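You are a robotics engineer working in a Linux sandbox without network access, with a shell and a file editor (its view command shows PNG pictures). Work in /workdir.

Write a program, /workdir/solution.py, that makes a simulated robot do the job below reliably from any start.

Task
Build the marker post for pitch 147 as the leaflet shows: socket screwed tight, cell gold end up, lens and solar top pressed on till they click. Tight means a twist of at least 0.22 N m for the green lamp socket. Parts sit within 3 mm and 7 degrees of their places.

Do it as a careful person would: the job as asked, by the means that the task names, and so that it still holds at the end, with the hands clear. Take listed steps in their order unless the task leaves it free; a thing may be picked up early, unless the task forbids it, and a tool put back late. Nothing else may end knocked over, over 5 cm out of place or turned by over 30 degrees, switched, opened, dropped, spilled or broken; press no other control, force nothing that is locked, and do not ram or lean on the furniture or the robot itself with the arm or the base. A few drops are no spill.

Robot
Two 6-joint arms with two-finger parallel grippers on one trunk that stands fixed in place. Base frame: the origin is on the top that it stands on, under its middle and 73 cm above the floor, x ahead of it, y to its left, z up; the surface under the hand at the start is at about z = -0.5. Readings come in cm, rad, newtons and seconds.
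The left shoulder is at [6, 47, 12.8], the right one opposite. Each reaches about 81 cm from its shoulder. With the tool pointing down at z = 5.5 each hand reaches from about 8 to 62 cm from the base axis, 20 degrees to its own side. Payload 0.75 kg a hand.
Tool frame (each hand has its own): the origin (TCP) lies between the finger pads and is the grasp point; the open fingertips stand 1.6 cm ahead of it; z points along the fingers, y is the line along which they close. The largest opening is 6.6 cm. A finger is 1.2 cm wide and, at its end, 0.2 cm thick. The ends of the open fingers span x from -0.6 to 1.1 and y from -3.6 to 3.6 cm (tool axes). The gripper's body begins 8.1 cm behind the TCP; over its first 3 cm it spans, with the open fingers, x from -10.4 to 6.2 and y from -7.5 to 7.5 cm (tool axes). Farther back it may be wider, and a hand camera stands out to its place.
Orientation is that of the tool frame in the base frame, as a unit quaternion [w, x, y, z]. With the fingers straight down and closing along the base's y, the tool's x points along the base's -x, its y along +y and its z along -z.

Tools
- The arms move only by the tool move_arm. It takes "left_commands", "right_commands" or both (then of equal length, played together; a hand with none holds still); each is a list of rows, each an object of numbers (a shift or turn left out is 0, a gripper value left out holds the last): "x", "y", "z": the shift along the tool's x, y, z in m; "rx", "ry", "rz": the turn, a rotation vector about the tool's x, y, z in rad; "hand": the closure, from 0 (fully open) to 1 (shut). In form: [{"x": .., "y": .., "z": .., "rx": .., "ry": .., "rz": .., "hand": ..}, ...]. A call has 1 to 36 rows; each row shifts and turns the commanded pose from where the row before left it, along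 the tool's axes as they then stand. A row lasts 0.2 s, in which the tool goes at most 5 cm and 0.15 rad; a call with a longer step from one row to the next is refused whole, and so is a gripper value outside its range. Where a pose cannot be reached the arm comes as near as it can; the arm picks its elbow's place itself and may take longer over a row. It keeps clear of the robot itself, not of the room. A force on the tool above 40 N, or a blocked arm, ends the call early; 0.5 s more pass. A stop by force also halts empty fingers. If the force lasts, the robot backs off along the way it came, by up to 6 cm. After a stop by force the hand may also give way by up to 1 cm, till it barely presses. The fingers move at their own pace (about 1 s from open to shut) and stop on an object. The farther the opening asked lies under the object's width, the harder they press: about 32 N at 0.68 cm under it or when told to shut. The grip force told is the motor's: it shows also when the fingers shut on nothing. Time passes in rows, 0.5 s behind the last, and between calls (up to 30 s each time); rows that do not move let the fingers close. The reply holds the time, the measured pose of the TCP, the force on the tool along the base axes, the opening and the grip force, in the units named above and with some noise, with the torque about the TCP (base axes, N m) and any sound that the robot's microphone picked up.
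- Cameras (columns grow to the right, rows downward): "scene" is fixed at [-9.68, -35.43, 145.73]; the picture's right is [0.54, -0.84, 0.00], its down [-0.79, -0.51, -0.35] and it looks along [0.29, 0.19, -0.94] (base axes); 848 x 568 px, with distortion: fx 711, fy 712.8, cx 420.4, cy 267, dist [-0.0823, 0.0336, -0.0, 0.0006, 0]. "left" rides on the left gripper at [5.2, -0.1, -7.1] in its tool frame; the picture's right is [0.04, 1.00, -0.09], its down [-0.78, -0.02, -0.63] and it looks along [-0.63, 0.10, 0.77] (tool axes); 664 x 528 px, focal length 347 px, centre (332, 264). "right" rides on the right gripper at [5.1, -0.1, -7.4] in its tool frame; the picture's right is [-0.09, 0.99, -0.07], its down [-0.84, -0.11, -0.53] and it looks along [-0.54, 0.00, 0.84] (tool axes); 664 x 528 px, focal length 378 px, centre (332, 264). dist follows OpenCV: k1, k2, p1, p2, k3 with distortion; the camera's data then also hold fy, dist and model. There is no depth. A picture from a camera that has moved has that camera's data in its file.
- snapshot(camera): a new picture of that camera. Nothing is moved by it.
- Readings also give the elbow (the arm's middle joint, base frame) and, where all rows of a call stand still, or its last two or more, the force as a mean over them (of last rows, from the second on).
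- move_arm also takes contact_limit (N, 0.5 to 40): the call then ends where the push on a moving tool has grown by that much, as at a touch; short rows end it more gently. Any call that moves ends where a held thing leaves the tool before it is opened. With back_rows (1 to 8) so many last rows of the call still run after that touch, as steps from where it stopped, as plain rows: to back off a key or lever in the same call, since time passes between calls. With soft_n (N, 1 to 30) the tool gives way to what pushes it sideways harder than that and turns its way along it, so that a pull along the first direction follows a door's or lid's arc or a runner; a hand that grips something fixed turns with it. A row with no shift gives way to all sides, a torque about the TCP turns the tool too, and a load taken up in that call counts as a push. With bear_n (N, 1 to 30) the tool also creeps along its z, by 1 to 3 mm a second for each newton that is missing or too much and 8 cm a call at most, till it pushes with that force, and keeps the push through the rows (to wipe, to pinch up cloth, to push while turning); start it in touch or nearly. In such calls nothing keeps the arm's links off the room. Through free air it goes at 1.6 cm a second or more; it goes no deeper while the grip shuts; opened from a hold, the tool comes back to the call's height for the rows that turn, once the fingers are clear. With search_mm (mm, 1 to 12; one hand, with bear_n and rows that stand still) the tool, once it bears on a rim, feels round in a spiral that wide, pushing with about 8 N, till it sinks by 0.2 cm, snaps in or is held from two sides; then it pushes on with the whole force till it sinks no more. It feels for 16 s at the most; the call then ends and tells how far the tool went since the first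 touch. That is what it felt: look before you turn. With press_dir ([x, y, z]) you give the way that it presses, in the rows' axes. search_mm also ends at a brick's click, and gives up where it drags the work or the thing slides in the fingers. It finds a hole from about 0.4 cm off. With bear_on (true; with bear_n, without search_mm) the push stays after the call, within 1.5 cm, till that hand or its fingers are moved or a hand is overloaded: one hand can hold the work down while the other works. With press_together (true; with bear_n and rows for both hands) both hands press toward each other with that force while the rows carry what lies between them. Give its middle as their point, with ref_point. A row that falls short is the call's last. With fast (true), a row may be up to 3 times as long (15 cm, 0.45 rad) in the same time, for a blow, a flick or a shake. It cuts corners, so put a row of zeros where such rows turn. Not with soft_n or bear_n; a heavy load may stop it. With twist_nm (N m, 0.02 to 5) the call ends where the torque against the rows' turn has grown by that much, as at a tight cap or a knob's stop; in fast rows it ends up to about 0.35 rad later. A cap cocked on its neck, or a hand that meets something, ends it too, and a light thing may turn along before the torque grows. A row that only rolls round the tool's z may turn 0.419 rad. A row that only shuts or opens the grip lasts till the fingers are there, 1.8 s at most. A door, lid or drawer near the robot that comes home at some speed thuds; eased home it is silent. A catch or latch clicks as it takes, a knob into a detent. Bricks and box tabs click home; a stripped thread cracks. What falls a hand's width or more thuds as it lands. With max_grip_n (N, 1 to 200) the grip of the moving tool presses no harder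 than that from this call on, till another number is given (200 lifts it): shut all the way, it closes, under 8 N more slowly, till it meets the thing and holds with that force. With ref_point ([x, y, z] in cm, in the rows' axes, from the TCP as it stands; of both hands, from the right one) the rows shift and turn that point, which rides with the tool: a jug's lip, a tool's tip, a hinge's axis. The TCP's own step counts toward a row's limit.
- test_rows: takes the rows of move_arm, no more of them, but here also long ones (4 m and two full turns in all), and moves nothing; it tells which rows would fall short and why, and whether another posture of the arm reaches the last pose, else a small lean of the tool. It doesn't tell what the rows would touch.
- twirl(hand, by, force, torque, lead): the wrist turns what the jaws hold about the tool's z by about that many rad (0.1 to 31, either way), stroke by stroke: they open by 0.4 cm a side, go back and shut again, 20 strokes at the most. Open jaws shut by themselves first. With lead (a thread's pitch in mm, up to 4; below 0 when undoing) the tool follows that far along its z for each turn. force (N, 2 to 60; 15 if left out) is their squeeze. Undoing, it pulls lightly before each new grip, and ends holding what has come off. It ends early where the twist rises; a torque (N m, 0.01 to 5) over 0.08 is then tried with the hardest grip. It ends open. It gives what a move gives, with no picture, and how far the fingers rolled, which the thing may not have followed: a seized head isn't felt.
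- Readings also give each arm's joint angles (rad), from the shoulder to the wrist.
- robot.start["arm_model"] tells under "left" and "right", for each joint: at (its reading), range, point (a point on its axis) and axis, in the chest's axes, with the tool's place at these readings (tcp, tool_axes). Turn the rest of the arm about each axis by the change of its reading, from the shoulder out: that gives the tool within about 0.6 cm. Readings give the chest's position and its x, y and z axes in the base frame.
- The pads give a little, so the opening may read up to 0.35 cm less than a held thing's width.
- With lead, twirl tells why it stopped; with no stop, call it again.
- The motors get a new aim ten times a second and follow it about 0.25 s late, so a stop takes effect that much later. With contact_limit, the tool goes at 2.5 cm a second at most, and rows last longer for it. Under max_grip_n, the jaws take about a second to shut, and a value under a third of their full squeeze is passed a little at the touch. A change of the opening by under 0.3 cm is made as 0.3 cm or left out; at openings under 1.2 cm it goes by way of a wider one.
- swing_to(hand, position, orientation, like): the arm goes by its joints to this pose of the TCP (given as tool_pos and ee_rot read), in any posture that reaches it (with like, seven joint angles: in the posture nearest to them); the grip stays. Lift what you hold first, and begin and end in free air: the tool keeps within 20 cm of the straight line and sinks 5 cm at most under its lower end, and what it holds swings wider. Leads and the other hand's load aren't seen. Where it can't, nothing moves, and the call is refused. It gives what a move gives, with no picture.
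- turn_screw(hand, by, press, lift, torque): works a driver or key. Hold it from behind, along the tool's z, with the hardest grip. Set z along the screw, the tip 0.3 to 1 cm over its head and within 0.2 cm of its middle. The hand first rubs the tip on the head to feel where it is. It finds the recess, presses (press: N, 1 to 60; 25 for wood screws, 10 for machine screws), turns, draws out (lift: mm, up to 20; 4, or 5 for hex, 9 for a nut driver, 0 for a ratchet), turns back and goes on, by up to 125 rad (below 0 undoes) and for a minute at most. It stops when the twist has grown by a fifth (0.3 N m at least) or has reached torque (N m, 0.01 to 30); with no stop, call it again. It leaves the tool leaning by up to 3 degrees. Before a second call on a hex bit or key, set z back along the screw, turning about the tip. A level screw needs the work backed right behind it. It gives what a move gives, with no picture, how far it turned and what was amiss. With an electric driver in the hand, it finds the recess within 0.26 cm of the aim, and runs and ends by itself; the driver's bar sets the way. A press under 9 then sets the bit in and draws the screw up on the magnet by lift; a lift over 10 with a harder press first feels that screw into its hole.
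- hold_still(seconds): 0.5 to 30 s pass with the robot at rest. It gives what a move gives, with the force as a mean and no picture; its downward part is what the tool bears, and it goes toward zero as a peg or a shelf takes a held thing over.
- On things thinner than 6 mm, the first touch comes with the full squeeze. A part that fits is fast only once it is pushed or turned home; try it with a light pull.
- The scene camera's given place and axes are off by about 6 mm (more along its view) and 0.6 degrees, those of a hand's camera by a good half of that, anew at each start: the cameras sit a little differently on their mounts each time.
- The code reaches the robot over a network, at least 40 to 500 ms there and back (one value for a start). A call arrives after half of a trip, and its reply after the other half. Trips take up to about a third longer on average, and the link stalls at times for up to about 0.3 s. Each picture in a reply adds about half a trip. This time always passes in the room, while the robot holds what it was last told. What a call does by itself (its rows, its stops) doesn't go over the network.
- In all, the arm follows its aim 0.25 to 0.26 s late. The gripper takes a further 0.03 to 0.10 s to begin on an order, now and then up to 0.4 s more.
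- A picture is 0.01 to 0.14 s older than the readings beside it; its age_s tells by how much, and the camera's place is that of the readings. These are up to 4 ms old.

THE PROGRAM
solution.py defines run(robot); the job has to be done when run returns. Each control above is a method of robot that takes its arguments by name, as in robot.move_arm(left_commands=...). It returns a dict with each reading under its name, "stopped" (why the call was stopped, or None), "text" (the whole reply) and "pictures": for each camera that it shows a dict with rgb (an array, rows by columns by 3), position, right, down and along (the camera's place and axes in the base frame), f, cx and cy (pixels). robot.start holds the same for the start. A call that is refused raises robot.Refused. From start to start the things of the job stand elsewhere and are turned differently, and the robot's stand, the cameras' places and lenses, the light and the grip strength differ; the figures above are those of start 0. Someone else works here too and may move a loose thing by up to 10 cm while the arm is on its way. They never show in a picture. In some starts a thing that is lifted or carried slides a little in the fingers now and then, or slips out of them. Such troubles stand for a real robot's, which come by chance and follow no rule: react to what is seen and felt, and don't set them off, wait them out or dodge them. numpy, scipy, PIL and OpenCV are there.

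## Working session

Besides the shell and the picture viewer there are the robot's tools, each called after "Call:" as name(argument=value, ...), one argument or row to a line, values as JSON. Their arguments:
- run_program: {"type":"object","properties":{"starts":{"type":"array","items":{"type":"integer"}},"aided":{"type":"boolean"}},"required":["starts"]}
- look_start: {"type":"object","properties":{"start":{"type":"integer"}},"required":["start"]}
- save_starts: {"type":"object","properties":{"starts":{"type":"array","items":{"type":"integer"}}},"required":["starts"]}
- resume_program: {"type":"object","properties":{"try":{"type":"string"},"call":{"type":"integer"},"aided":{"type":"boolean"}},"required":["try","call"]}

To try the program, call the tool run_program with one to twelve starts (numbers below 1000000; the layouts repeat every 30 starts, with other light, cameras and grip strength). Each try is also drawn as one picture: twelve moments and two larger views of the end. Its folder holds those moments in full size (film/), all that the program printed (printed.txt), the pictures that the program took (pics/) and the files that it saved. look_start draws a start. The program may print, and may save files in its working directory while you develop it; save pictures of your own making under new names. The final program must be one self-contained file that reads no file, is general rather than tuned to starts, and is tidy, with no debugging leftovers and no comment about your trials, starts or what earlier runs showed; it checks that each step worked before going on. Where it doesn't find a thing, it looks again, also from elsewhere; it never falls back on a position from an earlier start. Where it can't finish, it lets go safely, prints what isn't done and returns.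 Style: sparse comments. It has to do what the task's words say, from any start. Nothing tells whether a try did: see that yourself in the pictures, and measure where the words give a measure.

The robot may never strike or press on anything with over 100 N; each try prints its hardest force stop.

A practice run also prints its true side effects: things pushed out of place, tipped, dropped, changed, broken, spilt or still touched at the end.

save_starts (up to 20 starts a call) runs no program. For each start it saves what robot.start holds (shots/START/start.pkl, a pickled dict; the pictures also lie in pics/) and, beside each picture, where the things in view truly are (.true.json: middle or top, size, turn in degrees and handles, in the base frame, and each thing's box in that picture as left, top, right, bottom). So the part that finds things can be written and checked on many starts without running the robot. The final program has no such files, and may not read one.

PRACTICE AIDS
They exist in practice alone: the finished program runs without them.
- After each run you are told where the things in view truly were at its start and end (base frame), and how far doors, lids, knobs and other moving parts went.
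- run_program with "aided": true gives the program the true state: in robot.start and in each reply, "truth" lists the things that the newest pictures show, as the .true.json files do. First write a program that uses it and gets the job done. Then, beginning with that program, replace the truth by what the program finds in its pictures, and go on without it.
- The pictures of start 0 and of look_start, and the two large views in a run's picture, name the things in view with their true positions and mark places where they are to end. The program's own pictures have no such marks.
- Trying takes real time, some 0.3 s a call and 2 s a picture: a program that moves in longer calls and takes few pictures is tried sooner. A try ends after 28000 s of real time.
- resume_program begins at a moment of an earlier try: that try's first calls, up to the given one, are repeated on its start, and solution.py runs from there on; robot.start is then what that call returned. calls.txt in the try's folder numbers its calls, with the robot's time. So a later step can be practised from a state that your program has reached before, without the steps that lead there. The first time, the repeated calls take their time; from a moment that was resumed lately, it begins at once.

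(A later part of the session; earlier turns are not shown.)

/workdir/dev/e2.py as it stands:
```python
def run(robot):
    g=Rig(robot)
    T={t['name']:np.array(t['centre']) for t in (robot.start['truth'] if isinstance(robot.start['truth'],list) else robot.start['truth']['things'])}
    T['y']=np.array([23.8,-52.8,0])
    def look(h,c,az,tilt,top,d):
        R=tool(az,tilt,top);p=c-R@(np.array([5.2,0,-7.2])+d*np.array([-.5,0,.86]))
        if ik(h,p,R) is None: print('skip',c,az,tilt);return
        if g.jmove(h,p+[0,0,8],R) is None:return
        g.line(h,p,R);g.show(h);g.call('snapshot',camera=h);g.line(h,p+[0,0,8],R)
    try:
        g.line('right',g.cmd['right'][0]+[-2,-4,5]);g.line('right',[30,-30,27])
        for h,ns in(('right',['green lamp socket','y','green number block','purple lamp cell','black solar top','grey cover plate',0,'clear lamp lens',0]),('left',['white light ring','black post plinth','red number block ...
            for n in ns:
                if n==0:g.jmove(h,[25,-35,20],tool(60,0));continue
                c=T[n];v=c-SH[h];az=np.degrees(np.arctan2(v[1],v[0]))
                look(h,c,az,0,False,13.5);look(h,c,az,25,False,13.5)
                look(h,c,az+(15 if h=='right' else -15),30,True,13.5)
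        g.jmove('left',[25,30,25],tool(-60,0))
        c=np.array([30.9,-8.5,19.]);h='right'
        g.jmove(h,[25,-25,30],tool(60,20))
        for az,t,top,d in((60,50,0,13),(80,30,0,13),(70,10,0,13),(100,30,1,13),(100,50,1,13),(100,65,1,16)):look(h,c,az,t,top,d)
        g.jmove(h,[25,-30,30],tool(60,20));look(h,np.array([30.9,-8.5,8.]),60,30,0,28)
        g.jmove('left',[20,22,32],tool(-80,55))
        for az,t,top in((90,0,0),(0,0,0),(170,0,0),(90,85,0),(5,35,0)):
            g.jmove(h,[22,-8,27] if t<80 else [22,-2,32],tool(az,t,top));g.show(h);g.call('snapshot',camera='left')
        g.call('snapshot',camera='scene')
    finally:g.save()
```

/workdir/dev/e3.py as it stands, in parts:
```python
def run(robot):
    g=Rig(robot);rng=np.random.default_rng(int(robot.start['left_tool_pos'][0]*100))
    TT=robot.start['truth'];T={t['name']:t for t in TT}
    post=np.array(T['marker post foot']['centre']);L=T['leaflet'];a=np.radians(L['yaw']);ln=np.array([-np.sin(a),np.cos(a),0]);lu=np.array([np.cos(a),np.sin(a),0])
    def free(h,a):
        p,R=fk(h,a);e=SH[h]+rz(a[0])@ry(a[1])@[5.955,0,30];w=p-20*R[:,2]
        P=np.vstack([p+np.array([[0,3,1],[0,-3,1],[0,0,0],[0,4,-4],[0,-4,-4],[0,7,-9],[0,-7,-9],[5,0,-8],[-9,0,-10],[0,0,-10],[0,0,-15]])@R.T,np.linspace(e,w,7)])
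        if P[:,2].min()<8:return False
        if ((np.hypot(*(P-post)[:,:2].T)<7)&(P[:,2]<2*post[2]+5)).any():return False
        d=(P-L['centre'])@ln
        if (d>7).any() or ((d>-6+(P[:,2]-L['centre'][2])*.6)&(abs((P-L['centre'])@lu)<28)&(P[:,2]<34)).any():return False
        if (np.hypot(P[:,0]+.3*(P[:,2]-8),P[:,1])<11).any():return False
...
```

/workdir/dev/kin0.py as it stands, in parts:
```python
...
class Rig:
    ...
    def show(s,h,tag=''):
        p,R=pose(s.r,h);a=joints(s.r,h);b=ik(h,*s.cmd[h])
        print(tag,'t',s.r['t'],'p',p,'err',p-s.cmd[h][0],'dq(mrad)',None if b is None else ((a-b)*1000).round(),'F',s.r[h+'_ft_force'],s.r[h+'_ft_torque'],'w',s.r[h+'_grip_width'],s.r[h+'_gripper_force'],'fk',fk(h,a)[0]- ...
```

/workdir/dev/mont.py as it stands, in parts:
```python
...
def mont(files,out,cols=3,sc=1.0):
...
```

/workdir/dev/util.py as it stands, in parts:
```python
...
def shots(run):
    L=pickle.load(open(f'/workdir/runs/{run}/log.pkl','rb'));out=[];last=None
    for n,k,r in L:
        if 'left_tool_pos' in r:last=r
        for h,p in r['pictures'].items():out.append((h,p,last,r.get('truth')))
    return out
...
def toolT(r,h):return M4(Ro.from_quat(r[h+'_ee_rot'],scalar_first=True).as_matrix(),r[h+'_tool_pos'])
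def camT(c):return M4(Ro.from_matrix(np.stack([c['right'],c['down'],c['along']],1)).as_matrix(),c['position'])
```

View /tmp/m.png

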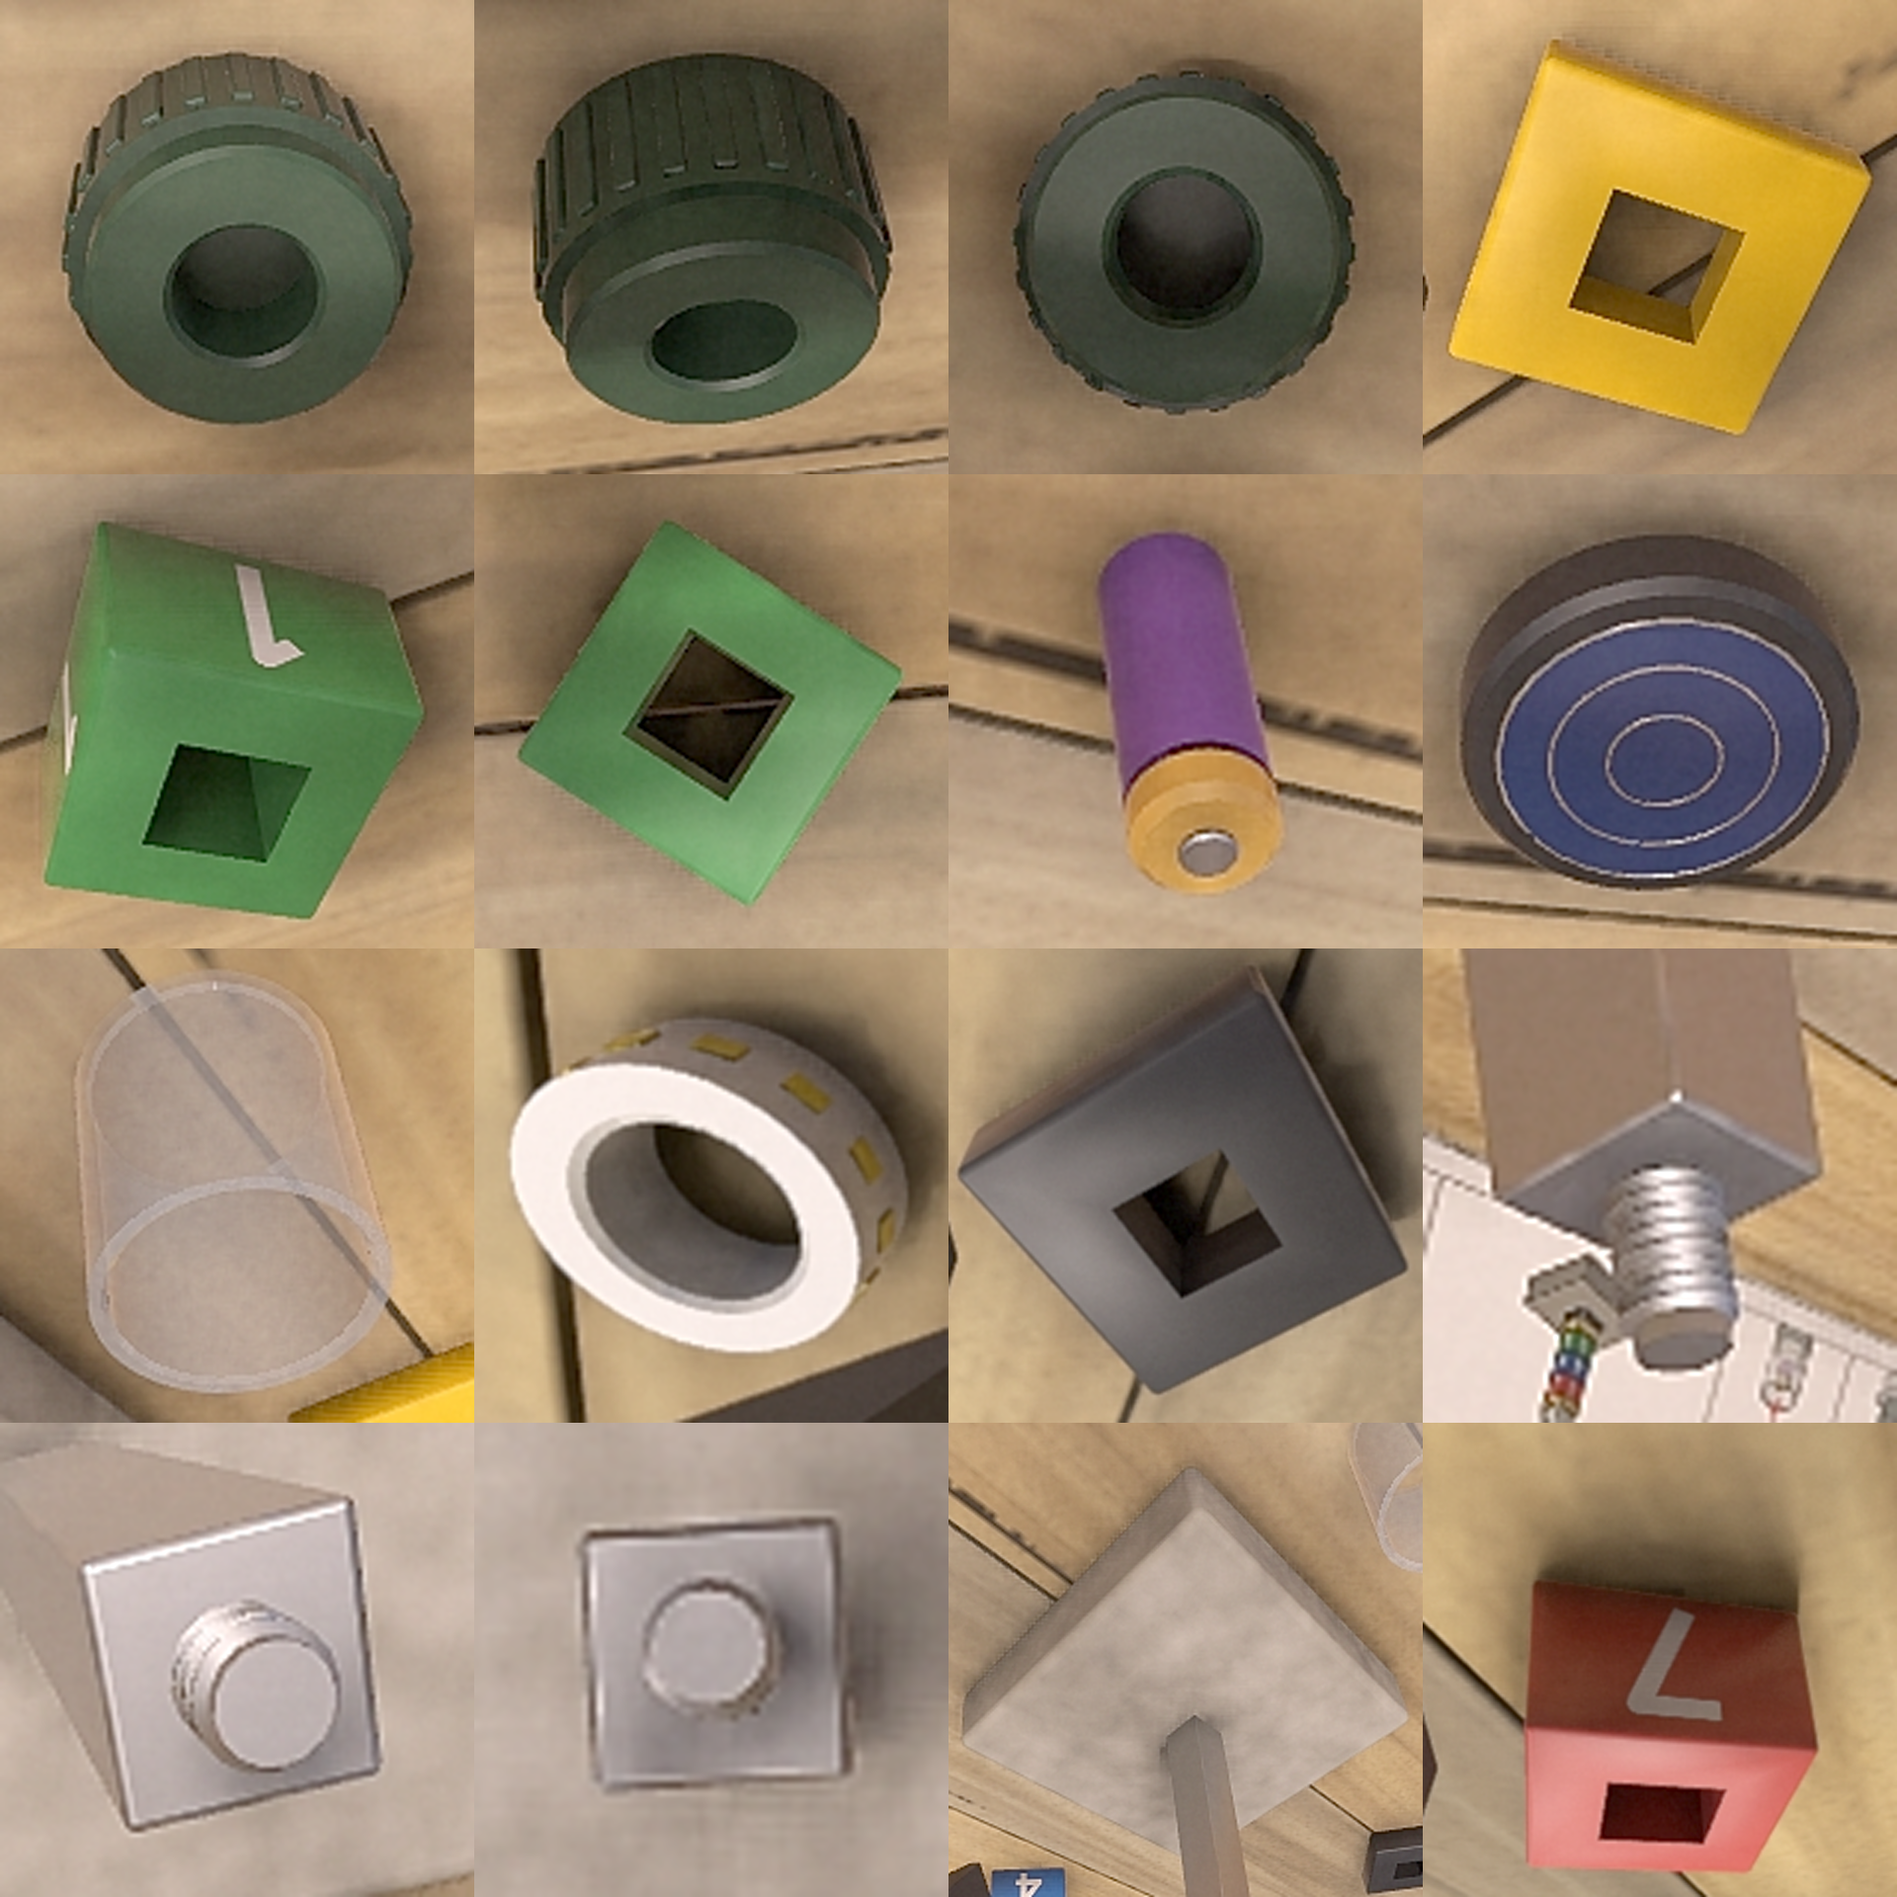

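```bash
cd /workdir; cat > dev/vis0.py <<'E'
from dev.util import *
from collections import namedtuple
from functools import lru_cache
inv=np.linalg.inv;norm=np.linalg.norm
Solid=namedtuple('Solid','square r z0 z1 hole bevel')
def unit(v):return v/np.maximum(norm(v,axis=-1,keepdims=True),1e-9)
def app(T,P):return P@T[:3,:3].T+T[:3,3]
def twist(v):return M4(Ro.from_rotvec(v[3:]).as_matrix(),v[:3])
def untwist(T):return np.r_[T[:3,3],Ro.from_matrix(T[:3,:3]).as_rotvec()]
DIM=dict(slab=8,slabh=3.2,slabb=.25,bar=.9,barz=21.1,stud=.5,studz=22.8,hole=.96,bev=.1,plinth=2.8,plinthh=1.8,band=2.55,bandh=1.2,block=2.4,blockh=3.2,cover=2.8,coverh=1.,
 sock=2.35,sockz=2.2,neck=2.1,sockh=3.,bore=.98,borez=1.8,cell=.9,cellh=4.85,gold=4.2,nub=.3,ring=1.5,ringh=1.6,ringi=.97,lens=2.4,lensi=2.15,lensh=5.1,sol=2.8,solh=1.75,sol0=.5,s1=2.3,s2=1.6,s3=.8)
def models(d):
    class D:pass
    D=type('D',(),d)
    sq=lambda r,h:(Solid(1,r,0,h,D.hole,D.bev),)
    b=sq(D.block,D.blockh)
    return {'plinth':sq(D.plinth,D.plinthh),'band':sq(D.band,D.bandh),'green':b,'blue':b,'red':b,'tent':b,'cover':sq(D.cover,D.coverh),
     'foot':(Solid(1,D.slab,0,D.slabh,0,D.slabb),Solid(1,D.bar,D.slabh,D.barz,0,.05),Solid(0,D.stud,D.barz,D.studz,0,.08)),
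     'socket':(Solid(0,D.sock,0,D.sockz,D.bore,.06),Solid(0,D.neck,D.sockz,D.sockh,D.bore,.12)),
     'cell':(Solid(0,D.cell,0,D.gold,0,.02),Solid(0,D.cell,D.gold,D.cellh,0,.05),Solid(0,D.nub,D.cellh,5.,0,0)),
     'ring':(Solid(0,D.ring,0,D.ringh,D.ringi,0),),'lens':(Solid(0,D.lens,0,D.lensh,D.lensi,0),),
     'top':(Solid(0,D.sol,D.sol0,D.solh,0,.15),)+tuple(Solid(0,r,1.8,1.8,0,0) for r in(D.s1,D.s2,D.s3))}
NAME={'black post plinth':'plinth','yellow reflector band':'band','green number block':'green','blue number block':'blue','red number block':'red','white tent block':'tent','grey cover plate':'cover','purple lamp cell':'cell','white light ring':'ring','green lamp socket':'socket','clear lamp lens':'lens','black solar top':'top','marker post foot':'foot'}
UP=np.array([0,0,1.])
@lru_cache(None)
def loop(square,n):
    if square:
        N=np.repeat([[1,0,0],[0,1,0],[-1,0,0],[0,-1,0.]],n,0);D=np.cross(UP,N)
        return N+D*np.tile(np.linspace(-.85,.85,n),4)[:,None],N,D
    a=(np.arange(4*n)+.5)*np.pi/2/n;N=np.c_[np.cos(a),np.sin(a),0*a];return N,N,np.cross(UP,N)
def span(sq,r,P,V):
    if sq:
        V=np.where(abs(V)<1e-9,1e-9,V);a,b=(-r-P[:,:2])/V[:,:2],(r-P[:,:2])/V[:,:2]
        return np.minimum(a,b).max(1),np.maximum(a,b).min(1)
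    a=(V[:,:2]**2).sum(1)+1e-12;b=(P[:,:2]*V[:,:2]).sum(1);d=b*b-a*((P[:,:2]**2).sum(1)-r*r)
    s=np.sign(d)*np.sqrt(abs(d));return(-b-s)/a,(-b+s)/a
def hidden(model,P,eye,grow=-.02):
    V=eye-P;out=np.zeros(len(P),bool);vz=np.where(abs(V[:,2])<1e-9,1e-9,V[:,2])
    for s in model:
        if s.z1-s.z0<.05:continue
        g=grow-.45*s.bevel*(grow<0)
        a,b=(s.z0-g-P[:,2])/vz,(s.z1+g-P[:,2])/vz;t0,t1=span(s.square,s.r+g,P,V)
        t0=np.maximum(np.maximum(t0,np.minimum(a,b)),0);t1=np.minimum(np.minimum(t1,np.maximum(a,b)),1);hit=t1>t0
        if s.hole:
            h0,h1=span(s.square,s.hole-grow,P,V);hit&=(h0>t0)|(h1<t1)
        out|=hit
    return out
def edges(model,eye):
    Ps,Ds,Ws=[],[],[]
    def add(C,D,A,B,b):
        V=eye-C;fa,fb=(V*A).sum(1)>0,(V*B).sum(1)>0;m=unit(np.cross(D,V));dg=unit(A+B)
        m=np.where((fa!=fb)[:,None],m*np.sign((m*dg).sum(1))[:,None],dg)
        Ps.append(C+b*(m-A-B));Ds.append(D);Ws.append(np.where(fa!=fb,1,(.5 if b else 1)*(fa&fb)))
    for s in model:
        Q,N,D=loop(s.square,int(np.clip(4.5*s.r,6,18)))
        add(Q*s.r+UP*s.z1,D,N,UP+0*N,s.bevel)
        if s.z1-s.z0<.2:continue
        add(Q*s.r+UP*s.z0,D,N,-UP+0*N,s.bevel)
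        if s.hole:
            Q,N,D=loop(s.square,int(np.clip(4.5*s.hole,7,18)))
            add(Q*s.hole+UP*s.z1,D,-N,UP+0*N,0);add(Q*s.hole+UP*s.z0,D,-N,-UP+0*N,0)
        n=int(np.clip(round(2*(s.z1-s.z0)),2,20)) if s.z1-s.z0>6 else 5;Z=(s.z0+(s.z1-s.z0)*(np.arange(n)+.5)/n)[:,None]*UP
        if s.square:
            Z=np.tile(Z,(4,1));_,A,B=loop(1,n);add(s.r*(A+B)+Z,UP+0*A,A,B,s.bevel)
        else:
            d=np.hypot(*eye[:2]);a=np.arctan2(eye[1],eye[0]);w=np.arccos(min(1,s.r/d))
            for k in(a-w,a+w):Ps.append(Z+[s.r*np.cos(k),s.r*np.sin(k),0]);Ds.append(UP+0*Z);Ws.append(np.full(n,1.*(d>s.r)))
    P,D,W=map(np.concatenate,(Ps,Ds,Ws))
    return P,D,W*(abs((unit(eye-P)*D).sum(1))<.97)
class Pic:
    def __init__(s,c,r=None,h=None):
        s.rgb=c['rgb'];s.f=c['f'];s.c=np.array([c['cx'],c['cy']])-.5;s.T=camT(c)
        im=cv2.GaussianBlur(s.rgb.astype('f'),(0,0),.7);k=1/(25+cv2.GaussianBlur(im.mean(2),(0,0),5))[...,None]
        s.gx=cv2.Sobel(im,-1,1,0)*k/8;s.gy=cv2.Sobel(im,-1,0,1)*k/8
        s.free=np.ones(im.shape[:2],'uint8')
    def proj(s,X):return X[...,:2]/np.maximum(X[...,2:],.1)*s.f+s.c
    def normals(s,X,D):
        t=unit(D[:,:2]*X[:,2:]-X[:,:2]*D[:,2:]);return np.c_[-t[:,1],t[:,0]]
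    def at(s,im,uv):
        uv=np.ascontiguousarray(uv,'f');return cv2.remap(im,uv if uv.ndim==3 else uv[None],None,cv2.INTER_LINEAR)
    def strength(s,uv,n):
        gx,gy=s.at(s.gx,uv),s.at(s.gy,uv);a,b=n[:,0,None,None].astype('f'),n[:,1,None,None].astype('f')
        g=((gx*a+gy*b)**2).sum(2);return np.sqrt(g)*(g/((gx*gx+gy*gy).sum(2)+1e-6))**2*s.at(s.free,uv)
    def seek(s,uv,n,reach):
        o=np.arange(-np.ceil(reach)-1,np.ceil(reach)+1.5);g=s.strength(uv[:,None]+o[:,None]*n[:,None],n)
        a,b,c=g[:,:-2],g[:,1:-1],g[:,2:];pk=(b>a)&(b>=c)&(b>.012)
        k=(pk*b/(b+.12)*np.exp(-(o[1:-1]/reach)**2)).argmax(1);i=np.arange(len(k));a,b,c=a[i,k],b[i,k],c[i,k]
        return o[k+1]+np.clip(.5*(a-c)/np.minimum(a-2*b+c,-1e-9),-1,1),pk[i,k]*b/(b+.04)
def truthT(t):
    return M4(Ro.from_euler('z',t['yaw'],degrees=True).as_matrix(),[*t['centre'][:2],t['foot_top_z'][0]])
def scaled(m,k):return tuple(Solid(s.square,*(k*np.array(s[1:]))) for s in m)
def scene_edges(objs,Tc,pic,keep=False):
    o=[]
    for j,(n,m,T) in enumerate(objs):
        P,D,W=edges(m,app(inv(T),Tc[:3,3]));P=app(T,P);D=D@T[:3,:3].T
        o.append((P,D,W,np.full(len(P),j),np.arange(len(P))))
    P,D,W,J,I=map(np.concatenate,zip(*o));X=app(inv(Tc),P)
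    ok=(W>0)&(X[:,2]>3)&(pic.at(pic.free,pic.proj(X))[0]>0)
    for n,m,T in objs:
        if n!='lens':Ti=inv(T);ok[ok]&=~hidden(m,app(Ti,P[ok]),app(Ti,Tc[:3,3]))
    return P[ok],D[ok],W[ok],J[ok],I[ok]
def jac(pic,X,n):
    a=np.c_[n,-(n*X[:,:2]).sum(1)/X[:,2]]*pic.f/X[:,2:];return np.c_[a,np.cross(X,a)]
def fitcam(pic,objs,Tc,coarse=32):
    if coarse:
        P,D,W,J,I=scene_edges(objs,Tc,pic)
        if len(P)<30:return Tc,0,None
        best=(-1,);g=np.stack(np.meshgrid(*[np.arange(-coarse,coarse+1,2.)]*2),-1).reshape(-1,2)
        P,D=P[::2],D[::2]
        for ro in np.radians(np.arange(-5,5.1,1.25)):
            C=Tc@twist(np.r_[0,0,0,0,0,ro]);X=app(inv(C),P);n=pic.normals(X,D@C[:3,:3])
            Rs=Ro.from_rotvec(np.c_[g/pic.f,0*g[:,0]]).as_matrix()
            e=pic.strength(pic.proj(np.einsum('ni,kij->nkj',X,Rs)),n);sc=(e/(e+.08)).sum(0)
            if sc.max()>best[0]:best=(sc.max(),C@M4(Rs[sc.argmax()],[0,0,0]))
        Tc=best[1]
    for reach in(9,7,5,4,3,2,2):
        P,D,W,J,I=scene_edges(objs,Tc,pic)
        if len(P)<30:return Tc,0,None
        X=app(inv(Tc),P);n=pic.normals(X,D@Tc[:3,:3]);uv=pic.proj(X);d,w=pic.seek(uv,n,reach);A=jac(pic,X,n);v=np.zeros(6)
        for k in range(5):
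            ww=w*W/(1+((d-A@v)/(reach*.3))**2)**2;H=A.T@(A*ww[:,None])+np.diag([10]*3+[1e3]*3);v=np.linalg.solve(H,A.T@(ww*d))
        Tc=Tc@inv(twist(v))
    return Tc,ww.sum()/W.sum(),dict(uv=uv+d[:,None]*n,n=n,w=w*W,J=J,I=I,H=H,res=d-A@v)
def draw(pic,objs,Tc,k=1):
    im=cv2.resize(pic.rgb[...,::-1],None,fx=k,fy=k,interpolation=cv2.INTER_CUBIC);P=scene_edges(objs,Tc,pic)[0]
    for u in pic.proj(app(inv(Tc),P)):cv2.circle(im,tuple(((u+.5)*k).astype(int)),1,(255,0,255),-1)
    return im
def fingermask(S,h):
    a=np.stack([c['rgb'].max(2) for g,c,r,t in S if g==h and r[h+'_grip_width']>6.5]);m=(np.percentile(a,60,axis=0)>95).astype('uint8')
    return cv2.erode(cv2.morphologyEx(m,cv2.MORPH_CLOSE,np.ones((3,3))),np.ones((9,9)))
E
cat > dev/campose.py <<'E'
from dev.vis0 import *
import sys
for run in sys.argv[1:]:
    S=shots(run);t0=S[0][3];foot=[t for t in t0 if 'foot' in t['name']][0];k=foot['size'][2]/22.8;M=models(DIM)
    masks={h:fingermask(S,h) for h in('left','right')};out=[];ims=[]
    for i,(h,c,r,t) in enumerate(S):
        if h=='scene' or r[h+'_grip_width']<6.5:continue
        objs=[(NAME[x['name']],scaled(M[NAME[x['name']]],k),truthT(x)) for x in t0 if x['name'] in NAME]
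        if run[:3]=='004' and i>23:objs[9][2][:2,3]=12.3,20.9
        pic=Pic(c);pic.free=masks[h];Tc,q,obs=fitcam(pic,objs,pic.T)
        Tt=toolT(r,h);e=untwist(inv(Tt)@Tc@inv(pic.T)@Tt)
        if obs:
            sd=np.sqrt(np.diag(inv(obs['H'])))
            if run=='005_start0':print(i,h,round(q,2),len(obs['w']),(Tt[:3,:3]@e[:3]).round(2),np.degrees(e[3:]).round(2),sd[:3].max().round(2),np.delete(r[h+'_joint angles'],2).round(1))
            out.append(dict(i=i,h=h,T=Tc,Tr=pic.T,q=q,obs=obs,r={a:b for a,b in r.items() if a!='pictures'},f=pic.f))
        ims.append(draw(pic,objs,Tc))
    pickle.dump((out,objs,k),open(f'dev/cp_{run}.pkl','wb'))
    mont(ims[3::8][:9],'/tmp/m.png',3)
E
time python3 dev/campose.py 005_start2 005_start5 004_start0 005_start0
```

```text
1 right 0.23 568 [-0.26 -0.29  0.54] [ 2.07  2.87 -1.68] 0.03 [0.9 0.4 1.  0.  1.7 0.9]
2 left 0.5 121 [0.42 0.26 0.27] [-1.54  0.61  0.35] 0.24 [0.7 0.1 1.4 0.  1.6 0.7]
4 left 0.35 1109 [0.17 0.42 0.06] [-1.39  1.17  1.02] 0.03 [ 0.9 -0.2  1.8  0.1  1.2 -0.2]
5 left 0.44 431 [ 0.21 -0.05  0.46] [ 0.03 -1.28  0.92] 0.07 [ 1.7 -0.1  2.  -0.3  1.3  1.8]
6 left 0.5 444 [0.17 0.38 0.18] [-2.01  0.76  0.73] 0.08 [ 0.7 -0.4  2.2 -0.   1.4 -0. ]
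7 left 0.38 717 [0.37 0.23 0.28] [-1.17 -0.75  1.27] 0.05 [ 1.5 -0.3  2.2 -0.2  1.1  1. ]
8 left 0.37 947 [0.11 0.25 0.19] [1.68 1.78 0.57] 0.07 [-0.1 -0.1  1.7  0.2  1.5 -2.1]
9 left 0.44 640 [0.31 0.38 0.21] [-1.53  0.01  1.08] 0.05 [ 1.1 -0.6  2.3 -0.2  1.2  0.4]
10 left 0.42 524 [0.3  0.29 0.31] [-1.07 -0.97  0.89] 0.06 [ 1.3 -0.1  1.9 -0.   1.4  1.1]
11 left 0.44 354 [0.25 0.07 0.16] [-0.88 -1.58  0.39] 0.14 [ 1.3 -0.1  1.6 -0.1  1.7  1.5]
12 left 0.35 924 [0.3  0.34 0.33] [-1.72  1.01  0.08] 0.03 [ 1.   0.4  1.1  0.   1.8 -0.1]
13 left 0.41 428 [-0.03 -0.21  0.28] [ 0.25 -1.57  0.12] 0.05 [ 1.4  0.7  0.7 -0.4  1.8  2.1]
14 left 0.33 810 [0.06 0.27 0.21] [-1.21 -0.81 -0.49] 0.04 [1.2 0.9 0.3 0.4 2.1 1.2]
15 left 0.43 1441 [-0.03  0.24  0.26] [ 0.87  2.14 -0.09] 0.07 [-0.1  0.1  1.3  0.1  1.8 -1.8]
16 left 0.46 229 [ 0.41  0.35 -0.12] [-0.96 -0.25  0.65] 0.18 [0.6 0.1 1.5 0.2 1.4 1.9]
17 left 0.47 444 [ 0.22 -0.02  0.57] [0.99 1.63 0.78] 0.13 [ 0.9 -0.4  1.8 -0.6  1.3 -2.1]
18 left 0.35 789 [ 0.23 -0.25  0.85] [0.42 1.6  0.77] 0.06 [ 1.7 -0.1  1.8 -0.9  1.2 -2. ]
19 left 0.35 734 [ 0.28 -0.34  0.8 ] [0.47 1.39 1.11] 0.05 [ 1.7 -0.2  2.  -0.8  1.1 -2. ]
20 left 0.31 285 [-0.01 -0.38  0.39] [2.2  1.51 1.62] 0.09 [ 1.4  0.5  1.2 -0.4  1.1 -2.2]
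21 left 0.38 186 [ 0.25 -0.56  0.85] [-1.53  1.85  0.14] 0.15 [ 1.3  0.1  2.  -1.   1.6 -0.8]
22 left 0.41 378 [-0.18  0.12 -0.05] [-0.94 -1.61  0.96] 0.06 [ 0.4 -0.3  2.2  0.8  1.2  1.7]
23 left 0.36 273 [0.99 0.05 0.59] [-0.81 -0.72  0.43] 0.13 [ 1.3  0.   2.  -0.9  1.4 -0.8]
24 left 0.27 162 [ 0.25  0.09 -0.14] [0.09 0.   0.31] 0.14 [ 0.8  0.1  1.7 -0.   0.9  3. ]
25 left 0.46 236 [-0.36 -0.17  0.07] [-0.89 -1.6   1.03] 0.17 [-0.   0.2  1.8  0.8  1.2  1.5]
26 left 0.53 610 [-0.3  -0.12 -0.14] [-1.64 -1.59  0.  ] 0.07 [-0.2 -0.   1.8  1.   1.7  1.3]
27 left 0.43 392 [0.31 0.22 0.18] [-0.51 -0.8   0.28] 0.14 [0.8 0.3 1.1 0.2 1.6 1.8]
28 left 0.46 519 [0.29 0.13 0.51] [0.3  1.72 0.98] 0.07 [ 0.8 -0.1  1.8 -0.5  1.2 -1.8]
29 left 0.28 752 [-0.11  0.04 -0.02] [-0.07 -1.35  0.84] 0.02 [0.8 0.7 0.7 0.6 1.3 2.1]
30 left 0.34 878 [-0.17  0.05 -0.28] [-0.83 -1.77  0.31] 0.05 [0.5 0.3 1.5 1.2 1.4 1.8]
31 left 0.44 321 [0.09 0.12 0.03] [ 0.08 -1.51  0.51] 0.15 [ 0.7 -0.   1.5  0.4  1.5  2.1]
32 left 0.35 862 [0.01 0.16 0.02] [-0.28 -0.76  1.41] 0.06 [ 1.  -0.4  2.1  0.6  0.7  2.3]
33 left 0.36 160 [ 0.13 -0.31  0.64] [-1.09 -2.64  2.21] 0.17 [ 0.7 -0.4  2.4  0.4  0.6  2.3]
34 left 0.48 721 [ 0.27 -0.03  0.45] [1.79 1.12 0.22] 0.07 [ 0.3  0.4  0.9 -0.1  1.7 -2.4]
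35 left 0.36 242 [ 0.18 -0.42  0.03] [ 1.41 -1.66  1.84] 0.09 [1.1 0.1 1.7 0.  1.1 3. ]
40 left 0.36 243 [ 0.19 -0.42  0.03] [ 1.48 -1.62  1.86] 0.09 [1.1 0.1 1.7 0.  1.1 3. ]
41 right 0.14 649 [-0.27 -0.11 -0.07] [-2.   -0.53 -0.86] 0.04 [ 0.5  0.1  1.9  0.   1.1 -1. ]
42 right 0.26 628 [-0.38 -0.65  0.17] [-1.29 -3.78 -1.76] 0.07 [ 0.4  0.   1.6  0.2  1.6 -2. ]
43 right 0.35 622 [-0.18 -0.65  1.2 ] [-1.58  3.68 -1.78] 0.06 [ 0.9 -0.3  2.2  0.   1.4  0.4]
44 right 0.32 617 [-0.1  -1.05  0.8 ] [ 1.36  3.1  -1.3 ] 0.04 [ 1.3  0.1  1.7 -0.1  1.3  1.1]
45 right 0.36 651 [-0.17 -1.26  0.58] [-0.03  3.55 -0.95] 0.04 [ 1.4 -0.5  2.3 -0.2  1.3  0.7]
46 right 0.35 780 [ 0.18 -1.37  0.91] [ 1.1   3.44 -1.8 ] 0.05 [ 1.5 -0.1  1.6 -0.1  1.6  1.1]
47 right 0.39 836 [-0.16 -0.54  0.76] [-3.89 -0.72 -1.23] 0.03 [ 0.3 -0.   1.8  0.1  1.2 -1.2]
48 right 0.38 1032 [ 0.01 -0.04  0.84] [-3.17 -2.11 -1.42] 0.03 [-0.2 -0.2  2.   0.3  1.3 -1.6]
49 right 0.26 1181 [-0.48 -0.49  0.32] [-3.65 -2.07 -1.35] 0.03 [ 0.4 -0.1  1.7 -0.   1.5 -1.4]
50 right 0.37 1256 [-0.03 -0.87  0.79] [-4.02 -0.99 -2.58] 0.05 [ 0.6 -0.2  1.5 -0.1  2.  -1.2]
51 right 0.28 507 [-0.01 -0.13  1.2 ] [-5.33  0.8  -2.42] 0.04 [ 1.2  0.2  1.2 -0.3  1.8 -1.2]
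52 right 0.36 953 [ 0.74 -1.11  1.1 ] [ 3.45 -0.61 -2.19] 0.06 [ 1.8 -0.1  1.5 -0.1  1.8  2.5]
53 right 0.37 1031 [ 0.23 -0.09  0.72] [ 3.1  -1.15 -1.16] 0.05 [-0.1 -0.5  2.   0.8  1.1  2.4]
54 right 0.26 1167 [-0.42  0.18  0.51] [ 3.24 -0.3  -2.38] 0.08 [ 0.7 -0.3  1.5  0.7  1.7  1.7]
55 right 0.37 398 [ 0.04 -1.19  0.39] [-0.93 -2.5  -0.36] 0.05 [ 0.8 -0.   2.  -0.4  1.1 -2.1]
56 right 0.41 559 [ 0.33 -0.54  0.61] [ 2.76 -2.37 -0.4 ] 0.04 [ 0.6 -0.3  2.2 -0.   0.9  2.8]
57 right 0.18 895 [-0.22  0.33  0.6 ] [ 2.07  0.28 -2.5 ] 0.07 [0.3 0.1 1.7 0.7 1.6 1.2]
58 right 0.36 589 [ 0.2  -1.28  0.14] [-2.04 -3.18 -0.53] 0.05 [ 0.8 -0.1  1.9 -0.6  1.  -2.2]
59 right 0.34 693 [ 0.53 -1.09  0.17] [-0.56 -3.8  -0.32] 0.05 [ 0.8 -0.1  1.8 -0.4  0.8 -2.6]
60 right 0.34 1059 [ 0.31 -0.84  0.78] [ 3.56 -0.66 -1.75] 0.03 [0.9 0.3 1.  0.1 1.6 2.4]
61 right 0.37 669 [ 0.65 -0.09  1.37] [ 2.51  2.48 -1.3 ] 0.05 [-0.2 -0.1  2.2  1.1  1.1  1.4]
62 right 0.36 793 [ 0.42 -1.03  0.35] [ 2.66 -2.19 -0.64] 0.08 [ 0.9  0.   1.4 -0.   1.1  2.8]
63 right 0.3 930 [ 0.5  -0.91  0.5 ] [ 0.51 -3.76 -1.7 ] 0.07 [ 1.   0.5  0.6  0.   1.4 -2.9]
64 right 0.36 901 [ 0.57 -1.12  0.25] [ 0.16 -4.32 -2.07] 0.05 [ 1.2  0.6  0.3 -0.6  1.9 -2.6]
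65 right 0.34 790 [ 0.22 -1.39  0.21] [-2.98 -3.25 -1.21] 0.06 [ 1.1 -0.5  1.9 -0.8  1.5 -1.8]
66 right 0.23 490 [-0.37 -0.9   0.31] [-2.78 -1.36 -0.69] 0.06 [ 0.6 -0.   1.9 -0.4  1.2 -1.3]
67 right 0.34 1130 [ 0.49 -1.67  0.43] [-3.91 -1.82 -1.17] 0.05 [ 1.4 -0.3  1.8 -0.7  1.5 -1.3]
68 right 0.34 1113 [ 0.37 -1.4   0.54] [-3.67 -2.45 -1.97] 0.03 [ 1.3  0.4  0.9 -0.7  1.8 -1.5]
69 right 0.32 859 [ 0.37 -0.86  0.09] [ 0.48 -3.36 -0.03] 0.04 [ 0.6 -0.7  2.4 -0.1  0.6 -2.9]
70 right 0.33 515 [ 0.47 -0.72  0.53] [ 1.22 -3.71 -0.87] 0.05 [ 0.7  0.1  1.6  0.   1.1 -2.9]
71 right 0.3 367 [0.01 0.17 0.51] [ 4.14  1.   -1.76] 0.08 [ 0.7 -0.1  1.8  0.2  1.3  1.4]
72 right 0.36 822 [ 0.2  -0.48  0.63] [ 2.68 -2.43 -2.29] 0.09 [0.4 0.5 0.7 0.1 1.8 2.8]
77 right 0.37 820 [ 0.13 -0.5   0.69] [ 2.59 -2.32 -2.3 ] 0.09 [0.4 0.5 0.7 0.1 1.8 2.8]
78 left 0.4 1494 [-0.09 -0.01 -0.15] [-0.16 -0.94  1.48] 0.05 [ 0.8 -0.7  2.1  0.7  0.7  2.4]
79 left 0.38 1493 [-0.11 -0.01 -0.15] [-0.14 -0.95  1.5 ] 0.05 [ 0.8 -0.7  2.1  0.7  0.7  2.4]
80 left 0.32 1493 [-0.17 -0.03 -0.16] [-0.1  -0.95  1.58] 0.06 [ 0.8 -0.7  2.1  0.7  0.7  2.4]
81 left 0.31 1493 [-0.13 -0.03 -0.14] [-0.13 -0.96  1.53] 0.06 [ 0.8 -0.7  2.1  0.7  0.7  2.4]
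82 left 0.32 1491 [-0.12 -0.02 -0.15] [-0.14 -0.95  1.52] 0.06 [ 0.8 -0.7  2.1  0.7  0.7  2.4]
83 left 0.32 1490 [-0.25 -0.06 -0.18] [-0.07 -0.94  1.69] 0.06 [ 0.8 -0.7  2.1  0.7  0.7  2.4]
real	1m54.522s
user	2m0.339s
sys	0m2.748s
```

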